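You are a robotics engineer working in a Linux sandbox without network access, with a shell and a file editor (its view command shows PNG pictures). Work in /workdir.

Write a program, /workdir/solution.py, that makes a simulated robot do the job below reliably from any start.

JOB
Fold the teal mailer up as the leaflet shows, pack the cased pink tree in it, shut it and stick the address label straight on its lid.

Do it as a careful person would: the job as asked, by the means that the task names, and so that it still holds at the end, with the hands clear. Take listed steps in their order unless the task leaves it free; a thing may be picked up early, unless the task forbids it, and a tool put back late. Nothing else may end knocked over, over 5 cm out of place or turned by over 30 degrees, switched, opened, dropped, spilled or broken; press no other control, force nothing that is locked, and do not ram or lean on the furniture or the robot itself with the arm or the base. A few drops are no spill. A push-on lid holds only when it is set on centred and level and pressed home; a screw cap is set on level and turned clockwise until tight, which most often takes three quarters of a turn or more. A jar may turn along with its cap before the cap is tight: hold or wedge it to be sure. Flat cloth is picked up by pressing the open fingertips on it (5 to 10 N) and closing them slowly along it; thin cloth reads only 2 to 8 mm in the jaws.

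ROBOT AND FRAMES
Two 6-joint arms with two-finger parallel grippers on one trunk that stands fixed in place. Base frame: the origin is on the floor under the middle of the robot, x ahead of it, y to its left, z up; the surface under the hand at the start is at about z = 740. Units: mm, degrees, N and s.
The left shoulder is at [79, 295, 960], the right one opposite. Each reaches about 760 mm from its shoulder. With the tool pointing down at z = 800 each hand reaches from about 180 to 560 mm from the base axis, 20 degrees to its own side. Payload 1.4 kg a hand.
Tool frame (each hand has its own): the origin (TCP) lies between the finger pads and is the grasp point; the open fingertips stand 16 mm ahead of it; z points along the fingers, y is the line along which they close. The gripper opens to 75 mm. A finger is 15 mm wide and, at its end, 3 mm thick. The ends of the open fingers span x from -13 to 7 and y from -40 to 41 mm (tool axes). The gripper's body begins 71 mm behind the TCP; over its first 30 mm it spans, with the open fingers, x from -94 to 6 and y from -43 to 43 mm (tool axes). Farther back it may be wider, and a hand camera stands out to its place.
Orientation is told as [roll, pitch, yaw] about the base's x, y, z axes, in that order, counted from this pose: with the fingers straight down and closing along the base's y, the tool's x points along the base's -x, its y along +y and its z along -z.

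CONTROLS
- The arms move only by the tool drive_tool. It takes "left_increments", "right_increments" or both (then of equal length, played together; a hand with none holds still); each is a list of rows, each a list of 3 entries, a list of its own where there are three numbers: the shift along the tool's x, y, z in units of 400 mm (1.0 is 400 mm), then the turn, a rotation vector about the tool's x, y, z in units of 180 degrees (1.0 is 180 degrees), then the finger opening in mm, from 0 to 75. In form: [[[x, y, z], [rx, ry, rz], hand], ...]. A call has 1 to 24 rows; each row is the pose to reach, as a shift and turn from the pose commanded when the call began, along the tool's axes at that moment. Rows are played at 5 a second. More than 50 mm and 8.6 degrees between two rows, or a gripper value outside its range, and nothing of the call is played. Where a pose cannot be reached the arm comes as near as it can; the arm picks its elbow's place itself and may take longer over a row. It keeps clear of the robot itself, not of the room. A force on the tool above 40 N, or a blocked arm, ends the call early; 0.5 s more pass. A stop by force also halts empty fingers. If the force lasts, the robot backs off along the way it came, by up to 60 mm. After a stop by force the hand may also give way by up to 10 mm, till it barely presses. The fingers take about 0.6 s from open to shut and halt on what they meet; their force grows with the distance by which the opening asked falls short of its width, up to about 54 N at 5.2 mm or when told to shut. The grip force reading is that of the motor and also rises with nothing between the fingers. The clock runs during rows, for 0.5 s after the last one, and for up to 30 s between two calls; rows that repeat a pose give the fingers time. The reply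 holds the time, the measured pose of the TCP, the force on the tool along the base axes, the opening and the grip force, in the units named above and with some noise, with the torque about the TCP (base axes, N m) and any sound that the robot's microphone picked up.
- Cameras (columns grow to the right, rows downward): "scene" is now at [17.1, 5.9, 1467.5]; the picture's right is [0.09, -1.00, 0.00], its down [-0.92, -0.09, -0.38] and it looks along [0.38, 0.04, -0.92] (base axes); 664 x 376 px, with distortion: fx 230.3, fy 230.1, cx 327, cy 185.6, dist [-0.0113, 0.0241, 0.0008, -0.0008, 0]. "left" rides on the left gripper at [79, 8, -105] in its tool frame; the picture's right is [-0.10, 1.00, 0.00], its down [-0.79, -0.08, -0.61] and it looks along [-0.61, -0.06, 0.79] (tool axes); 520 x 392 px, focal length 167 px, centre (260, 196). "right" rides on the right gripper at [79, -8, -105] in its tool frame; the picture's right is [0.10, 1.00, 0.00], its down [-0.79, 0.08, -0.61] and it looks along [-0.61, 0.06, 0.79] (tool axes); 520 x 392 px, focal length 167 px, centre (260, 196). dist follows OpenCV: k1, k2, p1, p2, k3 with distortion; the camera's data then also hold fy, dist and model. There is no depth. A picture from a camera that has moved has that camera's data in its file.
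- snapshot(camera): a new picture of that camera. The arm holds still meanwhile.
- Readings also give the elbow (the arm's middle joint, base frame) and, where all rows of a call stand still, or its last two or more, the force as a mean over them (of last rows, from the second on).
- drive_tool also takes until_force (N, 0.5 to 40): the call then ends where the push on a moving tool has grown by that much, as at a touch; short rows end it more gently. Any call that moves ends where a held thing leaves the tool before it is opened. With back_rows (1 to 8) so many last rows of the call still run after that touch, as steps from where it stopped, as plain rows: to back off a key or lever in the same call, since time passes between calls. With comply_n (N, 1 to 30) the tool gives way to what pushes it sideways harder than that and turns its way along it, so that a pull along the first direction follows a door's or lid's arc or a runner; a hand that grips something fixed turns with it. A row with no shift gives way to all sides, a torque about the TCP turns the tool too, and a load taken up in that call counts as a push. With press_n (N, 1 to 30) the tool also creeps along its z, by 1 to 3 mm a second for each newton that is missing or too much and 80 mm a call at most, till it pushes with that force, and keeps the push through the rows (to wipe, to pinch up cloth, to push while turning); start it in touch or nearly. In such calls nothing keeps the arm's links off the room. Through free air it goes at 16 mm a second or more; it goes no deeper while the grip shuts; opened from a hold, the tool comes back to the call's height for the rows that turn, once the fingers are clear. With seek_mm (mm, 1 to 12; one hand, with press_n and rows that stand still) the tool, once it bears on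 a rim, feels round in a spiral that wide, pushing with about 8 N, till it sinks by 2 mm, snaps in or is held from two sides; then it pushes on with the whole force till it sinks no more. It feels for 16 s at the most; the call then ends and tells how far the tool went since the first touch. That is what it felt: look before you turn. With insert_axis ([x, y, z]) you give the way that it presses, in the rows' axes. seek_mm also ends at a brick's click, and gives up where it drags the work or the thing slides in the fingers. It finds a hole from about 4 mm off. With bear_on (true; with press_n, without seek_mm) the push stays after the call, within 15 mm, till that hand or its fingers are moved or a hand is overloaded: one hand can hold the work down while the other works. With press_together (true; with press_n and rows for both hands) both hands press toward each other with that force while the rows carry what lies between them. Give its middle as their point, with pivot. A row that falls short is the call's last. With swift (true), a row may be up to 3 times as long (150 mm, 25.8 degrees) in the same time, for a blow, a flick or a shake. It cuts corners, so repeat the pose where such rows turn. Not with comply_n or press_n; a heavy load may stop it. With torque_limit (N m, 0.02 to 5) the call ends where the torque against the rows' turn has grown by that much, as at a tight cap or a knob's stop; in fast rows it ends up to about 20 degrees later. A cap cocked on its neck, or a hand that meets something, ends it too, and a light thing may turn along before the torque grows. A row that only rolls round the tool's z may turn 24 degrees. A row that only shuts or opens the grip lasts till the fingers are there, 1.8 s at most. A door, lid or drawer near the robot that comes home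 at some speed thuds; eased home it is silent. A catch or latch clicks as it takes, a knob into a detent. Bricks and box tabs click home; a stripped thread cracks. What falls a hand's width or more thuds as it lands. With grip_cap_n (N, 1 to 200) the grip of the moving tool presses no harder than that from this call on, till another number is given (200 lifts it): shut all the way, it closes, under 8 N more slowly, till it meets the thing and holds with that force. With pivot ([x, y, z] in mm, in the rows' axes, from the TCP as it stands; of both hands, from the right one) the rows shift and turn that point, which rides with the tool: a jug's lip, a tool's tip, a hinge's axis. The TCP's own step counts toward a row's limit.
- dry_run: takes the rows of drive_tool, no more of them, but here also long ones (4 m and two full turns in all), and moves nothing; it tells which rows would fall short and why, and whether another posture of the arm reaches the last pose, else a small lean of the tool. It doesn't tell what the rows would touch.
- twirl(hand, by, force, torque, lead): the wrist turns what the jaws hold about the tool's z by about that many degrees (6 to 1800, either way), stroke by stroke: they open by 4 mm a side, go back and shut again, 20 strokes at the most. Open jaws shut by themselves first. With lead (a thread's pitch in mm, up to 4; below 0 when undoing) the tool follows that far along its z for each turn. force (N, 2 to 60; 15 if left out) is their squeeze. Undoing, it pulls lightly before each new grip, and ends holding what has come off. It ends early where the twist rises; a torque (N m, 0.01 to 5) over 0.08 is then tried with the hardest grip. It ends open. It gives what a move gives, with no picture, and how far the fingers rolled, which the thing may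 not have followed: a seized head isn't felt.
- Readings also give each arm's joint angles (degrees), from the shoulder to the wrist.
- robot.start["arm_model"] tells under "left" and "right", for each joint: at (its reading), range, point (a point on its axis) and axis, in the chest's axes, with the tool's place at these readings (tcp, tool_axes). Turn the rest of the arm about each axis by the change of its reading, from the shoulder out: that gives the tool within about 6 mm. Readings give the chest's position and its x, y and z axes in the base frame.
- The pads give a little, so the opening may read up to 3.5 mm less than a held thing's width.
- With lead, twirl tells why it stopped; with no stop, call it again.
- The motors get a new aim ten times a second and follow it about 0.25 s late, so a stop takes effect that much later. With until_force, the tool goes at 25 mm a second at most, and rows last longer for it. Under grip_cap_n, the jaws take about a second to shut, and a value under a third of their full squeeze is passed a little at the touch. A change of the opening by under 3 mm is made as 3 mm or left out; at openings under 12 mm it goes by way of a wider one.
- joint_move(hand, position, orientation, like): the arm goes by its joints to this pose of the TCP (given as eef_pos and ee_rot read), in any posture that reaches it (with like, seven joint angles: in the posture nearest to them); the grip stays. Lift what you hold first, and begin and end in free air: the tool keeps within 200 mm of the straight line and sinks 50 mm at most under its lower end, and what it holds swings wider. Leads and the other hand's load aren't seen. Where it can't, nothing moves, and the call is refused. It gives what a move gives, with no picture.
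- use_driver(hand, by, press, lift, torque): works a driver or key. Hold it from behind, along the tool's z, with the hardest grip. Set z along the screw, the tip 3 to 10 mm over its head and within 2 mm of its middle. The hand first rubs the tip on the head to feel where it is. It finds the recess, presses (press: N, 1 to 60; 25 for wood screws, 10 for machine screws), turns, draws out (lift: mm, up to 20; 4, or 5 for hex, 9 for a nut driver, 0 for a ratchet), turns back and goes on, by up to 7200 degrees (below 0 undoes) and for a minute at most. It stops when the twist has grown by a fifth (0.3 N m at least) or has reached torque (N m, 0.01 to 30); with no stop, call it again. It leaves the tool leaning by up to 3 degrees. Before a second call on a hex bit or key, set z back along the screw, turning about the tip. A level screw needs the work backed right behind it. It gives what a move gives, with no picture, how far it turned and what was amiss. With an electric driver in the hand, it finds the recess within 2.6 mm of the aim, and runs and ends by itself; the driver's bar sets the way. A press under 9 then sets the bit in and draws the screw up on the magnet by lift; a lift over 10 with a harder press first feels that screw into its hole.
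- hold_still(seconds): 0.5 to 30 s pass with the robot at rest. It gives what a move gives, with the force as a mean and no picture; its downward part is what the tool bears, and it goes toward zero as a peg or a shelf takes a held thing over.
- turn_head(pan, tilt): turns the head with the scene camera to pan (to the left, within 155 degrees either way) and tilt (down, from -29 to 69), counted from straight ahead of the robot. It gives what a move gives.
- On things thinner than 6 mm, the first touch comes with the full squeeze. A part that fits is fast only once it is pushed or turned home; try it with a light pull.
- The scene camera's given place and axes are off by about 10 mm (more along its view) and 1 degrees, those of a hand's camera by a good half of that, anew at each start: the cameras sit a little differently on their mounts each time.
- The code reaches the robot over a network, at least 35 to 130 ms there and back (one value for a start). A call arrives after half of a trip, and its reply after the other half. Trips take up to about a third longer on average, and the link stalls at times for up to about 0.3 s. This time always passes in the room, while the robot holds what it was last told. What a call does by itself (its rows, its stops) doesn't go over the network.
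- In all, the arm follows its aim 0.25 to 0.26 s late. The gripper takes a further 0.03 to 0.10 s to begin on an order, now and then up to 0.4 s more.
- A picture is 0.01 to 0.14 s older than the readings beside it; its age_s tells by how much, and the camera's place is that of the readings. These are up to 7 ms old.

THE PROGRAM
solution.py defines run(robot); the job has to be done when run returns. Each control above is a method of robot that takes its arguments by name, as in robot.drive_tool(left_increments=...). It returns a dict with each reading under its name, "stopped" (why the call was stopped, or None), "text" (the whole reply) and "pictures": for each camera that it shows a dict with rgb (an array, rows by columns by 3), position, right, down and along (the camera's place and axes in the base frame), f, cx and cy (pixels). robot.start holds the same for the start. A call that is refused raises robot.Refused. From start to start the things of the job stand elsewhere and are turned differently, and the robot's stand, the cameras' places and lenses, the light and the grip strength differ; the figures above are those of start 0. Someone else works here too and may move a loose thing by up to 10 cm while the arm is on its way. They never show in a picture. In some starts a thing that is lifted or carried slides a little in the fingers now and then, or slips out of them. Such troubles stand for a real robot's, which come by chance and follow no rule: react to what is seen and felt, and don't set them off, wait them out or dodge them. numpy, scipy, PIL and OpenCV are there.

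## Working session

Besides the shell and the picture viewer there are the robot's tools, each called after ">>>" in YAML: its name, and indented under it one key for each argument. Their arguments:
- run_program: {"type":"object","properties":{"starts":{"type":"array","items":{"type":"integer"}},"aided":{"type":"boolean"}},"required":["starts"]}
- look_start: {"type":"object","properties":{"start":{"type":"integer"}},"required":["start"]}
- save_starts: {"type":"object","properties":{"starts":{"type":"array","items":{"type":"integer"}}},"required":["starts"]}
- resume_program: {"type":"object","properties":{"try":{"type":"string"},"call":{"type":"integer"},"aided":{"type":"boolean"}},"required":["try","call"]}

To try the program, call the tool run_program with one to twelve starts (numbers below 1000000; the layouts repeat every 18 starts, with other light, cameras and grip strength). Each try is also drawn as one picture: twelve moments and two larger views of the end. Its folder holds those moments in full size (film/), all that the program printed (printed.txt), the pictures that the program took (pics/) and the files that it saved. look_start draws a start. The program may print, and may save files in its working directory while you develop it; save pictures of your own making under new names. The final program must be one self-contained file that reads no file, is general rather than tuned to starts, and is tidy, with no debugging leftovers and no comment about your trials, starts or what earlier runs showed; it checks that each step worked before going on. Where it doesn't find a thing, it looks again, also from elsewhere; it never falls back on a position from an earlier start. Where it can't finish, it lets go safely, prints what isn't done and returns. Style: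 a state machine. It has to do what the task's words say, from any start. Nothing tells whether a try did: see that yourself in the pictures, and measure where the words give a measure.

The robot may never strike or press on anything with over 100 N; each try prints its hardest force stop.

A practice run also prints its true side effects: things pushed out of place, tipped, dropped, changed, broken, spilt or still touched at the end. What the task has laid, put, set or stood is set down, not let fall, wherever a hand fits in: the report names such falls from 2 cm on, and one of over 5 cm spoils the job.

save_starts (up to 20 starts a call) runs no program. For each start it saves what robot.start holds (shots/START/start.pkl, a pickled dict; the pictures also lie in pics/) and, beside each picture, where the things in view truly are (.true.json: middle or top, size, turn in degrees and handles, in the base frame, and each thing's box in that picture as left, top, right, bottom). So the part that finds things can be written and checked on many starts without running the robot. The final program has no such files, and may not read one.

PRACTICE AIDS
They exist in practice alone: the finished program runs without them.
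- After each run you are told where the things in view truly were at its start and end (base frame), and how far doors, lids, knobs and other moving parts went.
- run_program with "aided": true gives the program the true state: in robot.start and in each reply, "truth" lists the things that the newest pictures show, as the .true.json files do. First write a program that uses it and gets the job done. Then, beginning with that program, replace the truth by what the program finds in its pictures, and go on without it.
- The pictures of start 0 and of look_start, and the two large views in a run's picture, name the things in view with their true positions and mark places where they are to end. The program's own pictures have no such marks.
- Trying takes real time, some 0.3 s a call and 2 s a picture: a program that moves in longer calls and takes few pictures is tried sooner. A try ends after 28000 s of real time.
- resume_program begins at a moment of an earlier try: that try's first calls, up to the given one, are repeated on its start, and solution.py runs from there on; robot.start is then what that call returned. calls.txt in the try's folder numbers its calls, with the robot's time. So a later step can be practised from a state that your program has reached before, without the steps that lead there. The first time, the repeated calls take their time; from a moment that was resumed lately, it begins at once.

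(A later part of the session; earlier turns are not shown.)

```bash
cd /workdir/runs; awk '$1>=353 && $1<=437' 103_start5/log.txt | grep -v "travel<\|settle<" | cut -c1-170; echo; awk '$1>=560 && $1<=584' 103_start7/log.txt | grep -v "travel<\|settle<"| cut -c1-170
```

```text
355 r [114.9 -85.7 17.7] err [0.4 -1.5 0.0] rot [0 0 -0] F [45 9 -4] gap 36>36.0 0N take_card<roll
356 r [113.6 -85.1 15.1] err [-0.9 -0.9 -2.5] rot [-0 0 -0] F [18 4 -1] gap 12>9.5 2N take_card<roll
357 r [112.9 -84.2 16.3] err [-1.6 0.0 -1.4] rot [0 0 0] F [47 8 -4] gap 0>2.0 56N take_card<roll
358 r [112.9 -84.2 16.3] err [-1.6 0.0 -1.4] rot [0 0 0] F [47 8 -4] gap 0>2.0 56N strive<roll
359 r [109.4 -83.5 29.2] err [-1.6 0.7 2.4] rot [1 0 1] F [-14 -3 2] gap 0>2.0 56N strive<roll
360 r [103.8 -84.2 34.4] err [-2.1 0.1 -0.7] rot [1 0 0] F [-0 0 2] gap 0>2.0 56N strive<roll
361 r [97.1 -85.4 41.3] err [-2.8 -0.9 -0.8] rot [0 1 0] F [-5 -1 2] gap 0>2.0 56N strive<roll
362 r [91.1 -86.1 45.8] err [-1.8 -1.4 -2.3] rot [-0 1 -0] F [-7 -2 2] gap 0>2.0 56N strive<roll
363 r [82.7 -87.3 50.7] err [-2.3 -2.5 -2.1] rot [-0 1 -1] F [-3 -0 1] gap 0>2.0 56N strive<roll
364 r [75.2 -87.1 54.5] err [-1.2 -2.2 -1.8] rot [-0 1 -1] F [-5 -1 1] gap 0>2.0 56N strive<roll
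365 r [66.5 -87.1 56.7] err [-1.0 -2.1 -1.6] rot [-0 1 -1] F [-2 0 2] gap 0>2.0 56N strive<roll
366 r [57.6 -86.9 58.3] err [-0.6 -1.9 -0.7] rot [-0 1 -0] F [-6 -1 1] gap 0>2.0 56N strive<roll
367 r [45.7 -86.4 57.7] err [-2.7 -1.4 -0.3] rot [0 1 0] F [-4 1 0] gap 0>2.0 56N strive<roll
368 r [37.2 -85.6 56.7] err [-1.8 -0.6 1.3] rot [0 1 -0] F [-3 1 -2] gap 0>2.0 56N strive<roll
369 r [27.3 -84.1 54.2] err [-2.9 0.9 2.9] rot [1 1 0] F [-0 2 -4] gap 0>2.0 56N strive<roll
371 r [70.4 -85.6 59.3] err [-3.1 -0.6 2.1] rot [0 1 0] F [4 2 -1] gap 0>2.0 56N roll<fold
372 r [70.9 -86.4 60.0] err [-2.6 -1.4 2.8] rot [0 1 0] F [3 3 -2] gap 36>36.0 0N roll<fold
373 r [73.1 -133.8 70.2] err [1.1 -0.9 -0.9] rot [-0 0 0] F [-5 -1 1] gap 36>36.0 0N roll<fold
374 LOOK right 0.93 201 1.1s front 80/80 back 61/63 Ltop 0/6 Linner 24/21 Rtop ?/-4 Rinner ?/30 Rwing 5/5 box 378 118 -10
376 l [2.6 133.1 19.7] err [-0.2 -2.3 -0.3] rot [-0 0 -0] F [-2 -2 2] gap 0>0.0 38N let_go<leave
380 LOOK scene left right 0.90 1335 3.7s front ?/79 back ?/63 Ltop 0/6 Linner 24/20 Rtop ?/-4 Rinner ?/30 Rwing ?/5 box 376 119 -10
382 LOOK left 0.83 273 0.2s front 80/79 back 61/62 Ltop 0/6 Linner 24/19 Rtop ?/-4 Rinner ?/30 Rwing ?/5 box 376 119 -10
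387 l [5.5 133.3 7.5] err [-0.5 -0.8 1.0] rot [-0 0 -0] F [-1 -3 -2] gap 0>0.0 38N hold<fold
388 l [5.8 136.2 5.0] err [-0.2 2.1 -1.5] rot [0 1 0] F [-4 -6 -15] gap 0>0.0 38N bear<hold
391 LOOK right 0.88 258 0.6s front ?/79 back 61/62 Ltop 0/6 Linner 24/19 Rtop ?/-4 Rinner ?/30 Rwing 5/5 box 376 119 -10
397 l [6.2 135.9 5.1] err [-0.1 1.8 -1.3] rot [0 1 0] F [-4 -6 -15] gap 0>0.0 38N strive<poke
397 r [87.7 -68.1 37.3] err [0.8 0.7 -0.0] rot [0 -1 -0] F [76 22 -8] gap 0>0.0 42N strive<poke
398 l [6.1 135.2 5.0] err [-0.2 1.2 -1.4] rot [-0 1 0] F [-4 -6 -14] gap 0>0.0 38N strive<poke
398 r [75.0 -68.1 39.4] err [-0.5 0.4 -2.8] rot [-0 0 0] F [-22 -6 4] gap 0>0.0 42N strive<poke
399 l [6.1 134.3 5.5] err [-0.1 0.2 -0.9] rot [-0 1 0] F [-1 -4 -15] gap 0>0.0 39N strive<poke
399 r [64.5 -70.6 42.0] err [0.3 -1.1 -2.5] rot [-0 -0 -0] F [-3 -0 1] gap 0>0.0 42N strive<poke
400 l [5.8 133.9 5.4] err [-0.4 -0.2 -1.0] rot [-0 1 0] F [-1 -4 -15] gap 0>0.0 38N strive<poke
400 r [52.8 -71.1 39.7] err [0.4 -0.9 -3.1] rot [-1 -0 -0] F [-6 -1 1] gap 0>0.0 42N strive<poke
401 l [5.0 133.8 5.2] err [-1.1 -0.2 -1.2] rot [-0 1 0] F [-1 -4 -15] gap 0>0.0 38N strive<poke
401 r [40.6 -73.4 30.2] err [-0.5 -2.9 -7.8] rot [-1 -0 -0] F [-5 -1 1] gap 0>0.0 43N strive<poke
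402 l [4.1 132.8 5.3] err [-2.0 -1.2 -1.1] rot [-1 1 0] F [0 -3 -15] gap 0>0.0 38N strive<poke
402 r [33.3 -74.5 20.0] err [2.2 -4.0 -10.3] rot [-2 -1 -1] F [-2 0 0] gap 0>0.0 42N strive<poke
403 r [27.4 -81.5 1.6] err [-4.8 -13.4 -28.6] rot [-6 -1 -0] F [-2 3 -15] gap 0>0.0 42N poke<fold
405 l [4.3 132.6 5.2] err [-1.8 -1.4 -1.2] rot [-1 1 0] F [-3 -4 -15] gap 0>0.0 38N poke<fold
405 r [73.0 -71.5 42.0] err [-0.3 0.0 -0.3] rot [-0 -0 -0] F [26 7 -3] gap 0>0.0 42N poke<fold
406 r [89.3 -97.5 58.9] err [-0.4 -0.3 -0.5] rot [-0 -0 -0] F [37 8 -3] gap 0>0.0 43N withdraw<poke
407 LOOK right 0.90 188 2.5s front ?/81 back 61/61 Lfear -1/-3 Lbear 1/-7 Ltop 1/12 Linner 24/17 Rinner ?/25 Rwing 5/4 box 349 122 -21
409 l [8.5 138.0 21.6] err [1.9 0.5 1.5] rot [-0 0 -0] F [-5 -7 1] gap 0>0.0 38N let_go<leave
413 LOOK scene left right 0.79 1006 7.3s front ?/62 back ?/61 Ltop 1/7 Linner 24/24 Rfear ?/6 Rinner ?/29 Rwing ?/5 box 349 123 -20
415 LOOK left 0.84 288 1.0s front 80/70 back 61/58 lid ?/4 Ltop 1/8 Linner 24/18 Rfear ?/15 Rtop ?/-5 Rinner ?/30 Rwing ?/6 box 348 123 -20
421 l [4.6 132.7 4.2] err [-0.7 -1.7 -0.3] rot [0 1 -0] F [-2 -2 -1] gap 0>0.0 38N hold<fold
422 l [5.4 135.4 2.7] err [0.1 1.0 -1.8] rot [1 0 -0] F [-3 -3 -15] gap 0>0.0 38N bear<hold
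424 LOOK right 0.92 257 0.6s front ?/83 back 61/61 Ltop 1/10 Linner 24/17 Rfear ?/15 Rtop ?/-6 Rinner ?/32 Rwing 5/5 box 348 123 -20
430 l [5.3 135.4 2.7] err [0.2 0.9 -1.8] rot [1 1 0] F [-3 -4 -15] gap 0>0.0 39N strive<poke
430 r [88.4 -67.6 36.3] err [1.1 -0.4 -0.1] rot [0 -1 -0] F [19 10 -3] gap 0>0.0 42N strive<poke
431 l [5.1 134.2 2.7] err [0.0 -0.3 -1.7] rot [0 1 0] F [-3 -4 -15] gap 0>0.0 38N strive<poke
431 r [77.5 -67.4 40.7] err [0.9 0.4 -1.5] rot [0 0 0] F [-9 -4 2] gap 0>0.0 43N strive<poke
432 l [4.9 133.6 2.7] err [-0.2 -0.9 -1.7] rot [0 0 0] F [3 -1 -15] gap 0>0.0 39N strive<poke
432 r [63.7 -69.0 42.3] err [-0.3 -0.4 -1.9] rot [-0 -0 0] F [-3 -1 1] gap 0>0.0 43N strive<poke
433 l [4.7 132.6 2.7] err [-0.3 -1.9 -1.7] rot [-0 1 0] F [-1 -3 -15] gap 0>0.0 38N strive<poke
433 r [49.3 -71.6 38.2] err [-2.4 -2.9 -4.5] rot [-1 0 -0] F [0 2 0] gap 0>0.0 43N strive<poke
434 l [4.0 132.7 2.8] err [-1.0 -1.8 -1.7] rot [-0 1 0] F [-1 -3 -15] gap 0>0.0 38N strive<poke
434 r [40.4 -73.7 29.9] err [-0.0 -4.3 -8.0] rot [-1 -0 -0] F [0 2 1] gap 0>0.0 42N strive<poke
435 l [3.7 132.2 2.7] err [-1.2 -2.2 -1.7] rot [-0 1 0] F [-0 -2 -15] gap 0>0.0 38N strive<poke
435 r [34.2 -72.7 22.7] err [4.0 -3.5 -7.5] rot [-1 -1 -0] F [-4 -0 1] gap 0>0.0 42N strive<poke
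436 r [33.0 -80.8 2.4] err [0.0 0.0 0.0] rot [-0 0 0] F [0 0 0] gap 0>0.0 43N poke<fold
437 r [32.9 -80.8 2.3] err [-0.1 -0.0 -0.1] rot [0 -0 -0] F [0 0 0] gap 0>0.0 43N back_off<recover

560 LOOK left 0.85 177 0.4s front ?/84 back 65/66 Ltop 0/5 Linner ?/21 Lwing 4/4 Rinner 25/26 box 380 74 25
566 r [8.1 -134.1 8.6] err [0.9 0.1 2.2] rot [0 0 -0] F [-4 1 -16] gap 0>0.0 43N strive<poke
566 l [88.6 68.4 40.7] err [3.9 1.8 1.2] rot [0 -0 0] F [-22 2 3] gap 0>0.0 44N strive<poke
567 r [7.9 -134.4 8.1] err [0.7 -0.3 1.8] rot [1 -0 -0] F [2 0 -16] gap 0>0.0 44N strive<poke
567 l [71.8 67.5 45.7] err [1.1 1.2 1.4] rot [1 0 -0] F [-15 1 2] gap 0>0.0 43N strive<poke
568 r [8.0 -134.0 8.2] err [0.9 0.2 1.9] rot [1 0 -0] F [1 1 -16] gap 0>0.0 43N strive<poke
568 l [57.3 68.4 44.5] err [1.7 2.9 0.1] rot [1 0 -0] F [-18 0 2] gap 0>0.0 44N strive<poke
569 r [7.9 -134.6 7.9] err [0.8 -0.4 1.6] rot [1 0 -0] F [2 1 -16] gap 0>0.0 44N strive<poke
569 l [43.9 69.0 39.6] err [1.6 3.4 -0.5] rot [1 -0 -0] F [-11 -1 -1] gap 0>0.0 43N strive<poke
570 r [7.8 -134.9 8.0] err [0.8 -0.7 1.7] rot [1 -0 -1] F [5 0 -16] gap 0>0.0 44N strive<poke
570 l [34.6 68.6 32.1] err [3.8 3.8 0.8] rot [1 0 -0] F [-21 -1 -1] gap 0>0.0 43N strive<poke
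571 r [7.7 -134.6 7.7] err [0.7 -0.4 1.4] rot [1 -0 -1] F [5 -0 -16] gap 0>0.0 44N strive<poke
571 l [33.1 68.8 32.0] err [2.5 4.2 0.7] rot [1 0 0] F [-17 -1 -2] gap 0>0.0 43N strive<poke
572 r [7.7 -135.0 7.7] err [0.8 -0.8 1.4] rot [1 -0 -1] F [5 0 -16] gap 0>0.0 44N strive<poke
572 l [32.8 69.1 31.7] err [2.4 4.3 0.3] rot [1 0 0] F [-13 -2 -3] gap 0>0.0 43N strive<poke
573 r [7.6 -134.1 7.5] err [0.6 0.0 1.3] rot [1 -0 -0] F [5 0 -16] gap 0>0.0 44N strive<poke
573 l [32.6 68.8 31.7] err [2.1 4.4 0.3] rot [1 0 -0] F [-15 -1 -3] gap 0>0.0 44N strive<poke
574 l [31.8 68.8 27.4] err [0.7 3.1 -4.0] rot [1 -0 -0] F [-9 0 -15] gap 0>0.0 43N poke<fold
576 r [7.8 -134.0 8.5] err [0.9 0.1 2.3] rot [1 0 -0] F [-3 1 -16] gap 0>0.0 44N poke<fold
576 l [74.3 67.6 48.4] err [3.9 2.1 4.2] rot [0 -0 0] F [0 -1 -2] gap 0>0.0 44N poke<fold
577 l [93.8 92.1 64.8] err [4.5 2.2 4.2] rot [-0 -0 0] F [-4 -1 -2] gap 0>0.0 43N withdraw<poke
578 LOOK left 0.83 333 1.3s front ?/82 back 83/84 Lbear -5/-4 Ltop 0/5 Linner ?/21 Lwing 4/4 Rbear -5/-4 Rinner 25/26 box 378 75 26
580 r [7.5 -136.0 23.4] err [-0.1 -0.2 -0.0] rot [0 0 0] F [-5 2 1] gap 0>0.0 44N let_go<leave
584 LOOK scene left right 0.96 1379 3.4s front ?/81 back ?/84 Lbear ?/-5 Ltop ?/5 Linner 24/20 Lwing 4/4 Rbear ?/-4 Rinner ?/26 box 379 74 26
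```

```bash
cd /workdir/runs; awk '$1>=690 && $1<=775' 103_start5/log.txt | grep -v "travel<\|settle<" | grep -v "^[0-9]* r .*strive<\|^[0-9]* r .*reach<" | cut -c1-190; echo; awk '$1>=782 && $1<=806' 103_start7/log.txt | grep -v "travel<\|settle<"| cut -c1-190
```

```text
690 r [-59.9 -46.7 50.4] err [-0.9 -0.9 0.5] rot [-1 -0 0] F [1 0 -3] gap 0>2.6 57N hold<fold
691 r [-59.7 -47.6 48.5] err [-0.6 -1.8 -1.3] rot [-1 0 0] F [-0 -0 -10] gap 0>2.6 56N bear<hold
694 LOOK left 0.79 319 1.3s front 90/114 back 50/52 lid ?/-4 Lfear 78/79 Lbear 77/79 Linner 24/24 Rfear 75/77 Rbear 83/85 Rinner 24/25 Rwing ?/5 box 461 -39 -20
703 LOOK left 0.78 285 1.4s front 90/100 back 50/52 lid ?/-4 Lfear 78/79 Lbear 77/78 Linner 24/25 Rfear 75/77 Rbear 83/72 Rinner 24/26 Rwing ?/4 box 460 -39 -20
704 l [-29.5 152.5 7.1] err [-0.0 6.1 -1.5] rot [1 0 0] F [-3 -5 1] gap 9>9.2 0N roll_top<fold
705 l [-29.0 153.0 7.7] err [0.5 4.7 2.0] rot [1 -0 0] F [3 -0 -3] gap 0>2.6 56N roll_top<fold
706 l [-30.3 145.8 7.5] err [-0.9 0.8 3.8] rot [-0 0 0] F [5 -2 -10] gap 0>2.4 56N roll_top<fold
708 l [-30.3 148.2 16.7] err [-0.9 4.2 -2.3] rot [1 0 0] F [-2 -0 1] gap 0>2.4 56N roll_top<fold
709 l [-30.0 143.5 28.2] err [-0.5 5.5 -4.8] rot [1 0 0] F [-0 -3 4] gap 0>2.4 56N strive<roll_top
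710 l [-28.7 142.3 31.6] err [0.8 4.3 -1.4] rot [1 0 -0] F [-4 -2 4] gap 0>2.4 56N strive<roll_top
711 l [-28.4 128.0 50.5] err [1.1 -0.4 5.6] rot [-0 -0 -0] F [6 -4 0] gap 0>2.2 56N strive<roll_top
712 l [-29.0 118.3 56.8] err [0.5 0.5 3.9] rot [0 -0 -0] F [5 -5 0] gap 0>2.2 56N strive<roll_top
713 l [-29.6 141.1 36.8] err [-0.2 3.9 2.1] rot [1 -0 0] F [-1 0 -1] gap 0>2.2 56N roll_top<fold
714 l [-31.0 140.5 35.8] err [-1.5 3.3 1.1] rot [1 -0 0] F [7 -1 0] gap 24>24.1 0N roll_top<fold
715 l [-29.2 138.1 104.8] err [0.3 3.3 0.1] rot [0 -0 0] F [3 -2 2] gap 24>24.1 0N roll_top<fold
716 LOOK left 0.78 343 2.3s front 90/91 back 51/52 lid ?/-6 Lfear 84/84 Lbear 77/78 Louter 25/23 Ltop 52/62 Linner 20/12 Rfear 75/77 Rbear 83/86 Rinner 24/25 Rwing ?/6 box 458 -37 -19
718 r [-54.7 -45.1 50.6] err [0.5 1.0 1.8] rot [-0 0 0] F [-2 -1 -2] gap 0>2.6 56N release<leave
719 r [-55.6 -45.2 49.2] err [-0.4 0.8 0.4] rot [-0 0 0] F [-2 -2 -1] gap 26>26.5 0N release<leave
720 r [-54.7 -44.5 100.4] err [0.2 0.9 -0.4] rot [-0 1 0] F [-7 -6 -0] gap 26>26.5 0N release<leave
724 LOOK scene left right 0.90 1348 5.4s front ?/81 back ?/54 lid ?/-6 Lfear ?/80 Lbear ?/77 Louter ?/24 Ltop ?/29 Linner ?/45 Rfear ?/77 Rbear ?/86 Rinner 24/26 Rwing 5/6 box 461 -36 -19
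726 LOOK right 0.76 220 0.5s front 81/83 back 51/52 Lfear 78/78 Lbear 77/78 Louter 24/25 Ltop ?/28 Linner 20/43 Rfear 75/78 Rbear 83/84 Rinner 24/26 Rwing 5/6 box 460 -35 -19
730 r [-67.0 -46.5 47.3] err [-2.2 -0.7 -2.2] rot [-1 1 0] F [-1 -3 -1] gap 26>26.5 0N take_card<hold
731 r [-67.9 -47.6 46.7] err [-3.0 -1.8 -2.8] rot [-1 1 0] F [-0 -2 -1] gap 12>11.6 0N take_card<hold
732 r [-66.6 -46.6 47.2] err [-1.8 -0.9 -2.3] rot [-1 0 0] F [0 -2 -1] gap 0>2.6 45N take_card<hold
733 r [-60.1 -46.2 50.8] err [-1.1 -0.5 0.9] rot [-1 0 0] F [1 -0 -3] gap 0>2.6 45N hold<fold
734 r [-59.6 -47.3 47.3] err [-0.6 -1.5 -2.5] rot [-1 -0 0] F [-1 -1 -9] gap 0>2.6 45N bear<hold
737 LOOK left 0.73 316 1.3s front 90/91 back 51/50 Lfear 78/85 Lbear 77/75 Louter 14/12 Ltop 52/40 Linner 20/36 Rfear 75/78 Rbear 83/85 Rinner 24/25 Rwing ?/9 box 459 -37 -18
742 l [-4.1 132.1 15.5] err [1.0 3.6 1.3] rot [1 -0 0] F [1 -1 -2] gap 75>75.0 0N close_side<fold
743 l [-3.7 126.6 30.0] err [1.3 5.1 -2.6] rot [1 -0 0] F [-4 -4 4] gap 75>75.0 1N strive<close_side
744 l [-3.9 124.4 36.4] err [2.6 2.6 3.8] rot [0 -1 -0] F [-2 -3 1] gap 75>75.0 1N strive<close_side
745 l [-5.0 110.0 49.6] err [1.3 -0.2 2.5] rot [-0 -1 -0] F [0 -2 2] gap 75>75.0 1N strive<close_side
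746 l [-5.2 99.4 55.6] err [1.0 2.9 0.6] rot [1 -0 0] F [-0 -3 1] gap 75>75.0 1N strive<close_side
747 l [-5.3 83.3 58.7] err [0.8 2.5 1.1] rot [1 -1 -0] F [-0 -3 -0] gap 75>75.0 1N strive<close_side
748 l [-5.4 82.0 58.7] err [0.7 1.3 1.0] rot [1 -0 0] F [0 -3 -0] gap 75>75.0 0N strive<close_side
749 l [-5.5 82.0 58.6] err [1.1 1.0 1.0] rot [1 -1 0] F [1 -2 0] gap 75>75.0 1N strive<close_side
750 l [-4.6 94.3 50.5] err [2.0 2.8 2.3] rot [0 -0 0] F [-0 -2 -2] gap 48>48.5 1N reach<close_side
751 l [0.0 92.7 59.6] err [5.4 1.1 12.7] rot [-1 -1 -0] F [2 -4 -4] gap 46>45.2 0N reach<close_side
752 l [3.3 92.3 71.9] err [8.5 0.7 26.6] rot [-1 -3 0] F [13 -7 -10] gap 46>45.2 0N reach<close_side
753 l [3.4 91.2 69.8] err [7.0 0.4 24.5] rot [-1 -2 0] F [12 -6 -13] gap 46>45.1 0N reach<close_side
754 l [3.5 90.4 67.9] err [7.5 -1.0 22.7] rot [-2 -2 0] F [7 -4 -16] gap 46>45.2 0N reach<close_side
755 l [3.6 89.8 66.3] err [7.6 -1.6 21.0] rot [-2 -2 0] F [4 -3 -17] gap 46>45.2 0N reach<close_side
756 l [4.7 89.1 63.3] err [8.6 -5.9 31.0] rot [-3 -2 -0] F [8 -4 -24] gap 46>45.1 0N reach<close_side
757 l [5.5 88.1 62.9] err [9.3 -7.0 30.6] rot [-3 -2 -0] F [8 -4 -23] gap 39>40.1 9N reach<close_side
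758 l [5.7 88.4 62.9] err [9.6 -6.7 30.6] rot [-2 -3 -0] F [8 -3 -23] gap 39>39.8 7N reach<close_side
759 l [5.9 88.6 62.7] err [9.7 -6.5 30.5] rot [-2 -3 -0] F [8 -3 -23] gap 39>39.8 6N reach<close_side
760 l [6.4 91.7 58.3] err [10.2 -8.6 35.0] rot [-2 -3 -1] F [10 -3 -26] gap 39>39.8 7N reach<close_side
761 l [11.5 94.9 61.5] err [15.2 -5.4 38.2] rot [-1 -4 0] F [9 -3 -25] gap 29>30.1 8N reach<close_side
762 l [11.5 94.9 61.5] err [15.2 -5.4 38.2] rot [-1 -4 0] F [9 -3 -25] gap 29>30.1 8N reach<close_side
763 l [11.6 94.8 61.6] err [15.4 -5.5 38.3] rot [-1 -4 0] F [9 -3 -25] gap 29>30.1 8N reach<close_side
764 l [11.1 94.5 63.2] err [14.9 -14.4 39.9] rot [-3 -4 -1] F [13 -4 -26] gap 29>28.4 0N reach<close_side
765 l [13.3 92.4 64.4] err [17.0 -16.5 41.1] rot [-3 -5 -1] F [12 -2 -25] gap 20>20.2 2N reach<close_side
766 l [13.4 92.4 64.4] err [17.1 -16.5 41.1] rot [-3 -5 -1] F [12 -2 -25] gap 20>20.2 2N reach<close_side
767 l [13.4 92.4 64.4] err [17.1 -16.4 41.1] rot [-3 -5 -1] F [13 -2 -25] gap 20>20.2 2N reach<close_side
768 l [30.2 104.8 68.8] err [33.8 -7.2 45.1] rot [-3 -9 1] F [4 -2 -11] gap 22>22.8 0N reach<close_side
769 l [32.3 109.0 67.0] err [35.8 -3.0 43.2] rot [-1 -9 1] F [3 -2 -8] gap 0>0.0 24N close_side<fold
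770 l [31.5 113.1 60.6] err [34.8 3.6 38.1] rot [-0 -8 1] F [-2 -1 -5] gap 0>0.0 24N reach<close_side
771 l [31.5 113.1 60.6] err [34.8 3.6 38.1] rot [-0 -8 1] F [-2 -1 -5] gap 0>0.0 24N close_side<fold
772 l [22.6 125.8 55.6] err [25.9 15.6 22.4] rot [0 -6 4] F [-4 -4 -16] gap 0>0.0 24N reach<close_side
773 l [-7.9 143.1 18.6] err [0.0 0.0 0.0] rot [0 -0 0] F [0 0 0] gap 0>0.0 25N reach<close_side
774 l [-8.8 142.6 18.0] err [-0.9 -0.4 -0.6] rot [-0 0 0] F [-0 0 -0] gap 0>0.0 24N back_off<recover
775 l [-8.9 142.5 18.0] err [-0.9 -0.6 -0.6] rot [-0 0 0] F [-0 0 -0] gap 0>0.0 24N back_off<recover

789 LOOK left 0.91 342 0.7s front 90/93 back 82/83 Lfear 77/48 Lbear 77/122 Ltop 0/7 Linner 24/19 Lwing ?/4 Rfear 79/79 Rbear 78/79 Rinner 25/25 box 442 38 -20
790 l [-28.5 152.4 9.4] err [1.0 6.0 0.8] rot [1 -0 0] F [-2 -6 0] gap 9>9.4 0N roll_top<fold
791 l [-28.2 153.3 8.7] err [1.3 5.0 3.0] rot [0 -0 1] F [4 2 -3] gap 0>2.3 56N roll_top<fold
792 l [-27.6 144.8 7.1] err [1.9 -0.2 3.4] rot [-0 -0 0] F [3 -2 -10] gap 0>2.3 58N roll_top<fold
794 l [-27.8 148.2 17.6] err [1.7 4.1 -1.4] rot [0 -0 0] F [-1 -1 2] gap 0>2.3 57N roll_top<fold
795 l [-27.9 142.1 29.3] err [1.6 4.2 -3.7] rot [0 -0 -0] F [-2 -3 5] gap 0>2.3 57N strive<roll_top
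796 l [-27.6 141.4 31.1] err [1.9 3.4 -1.9] rot [0 -0 -0] F [-2 -3 5] gap 0>2.3 57N strive<roll_top
797 l [-27.9 131.5 44.6] err [1.5 3.2 -0.2] rot [0 -0 -0] F [0 -4 3] gap 0>2.3 57N strive<roll_top
798 l [-27.8 116.1 57.5] err [1.7 -1.7 4.6] rot [-0 -1 -0] F [5 -5 -0] gap 0>2.3 57N strive<roll_top
799 l [-27.5 140.1 36.9] err [1.9 2.9 2.2] rot [0 -1 -0] F [3 -1 -1] gap 0>2.3 57N roll_top<fold
800 l [-27.7 141.1 36.9] err [1.7 3.9 2.2] rot [0 -1 0] F [4 -2 -1] gap 24>24.2 0N roll_top<fold
801 l [-28.4 139.4 106.1] err [1.1 4.7 1.4] rot [0 -0 0] F [-2 -3 0] gap 24>24.2 0N roll_top<fold
802 LOOK left 0.79 364 3.1s front 89/89 back 79/82 lid ?/-3 Lfear 82/82 Lbear 78/78 Louter 25/21 Ltop 52/74 Linner 20/1 Lwing 5/3 Rfear 79/79 Rbear 78/77 Rinner ?/26 box 443 38 -20
804 r [-58.5 -44.0 50.4] err [0.3 -0.2 -0.4] rot [-0 -0 0] F [-1 -1 0] gap 0>2.3 56N release<leave
805 r [-58.5 -43.6 51.8] err [0.3 0.2 1.0] rot [-0 -0 0] F [-0 -0 -0] gap 26>26.5 0N release<leave
806 r [-59.8 -44.0 103.9] err [-0.5 -0.4 1.1] rot [-0 -0 0] F [0 0 0] gap 26>26.5 0N release<leave
```

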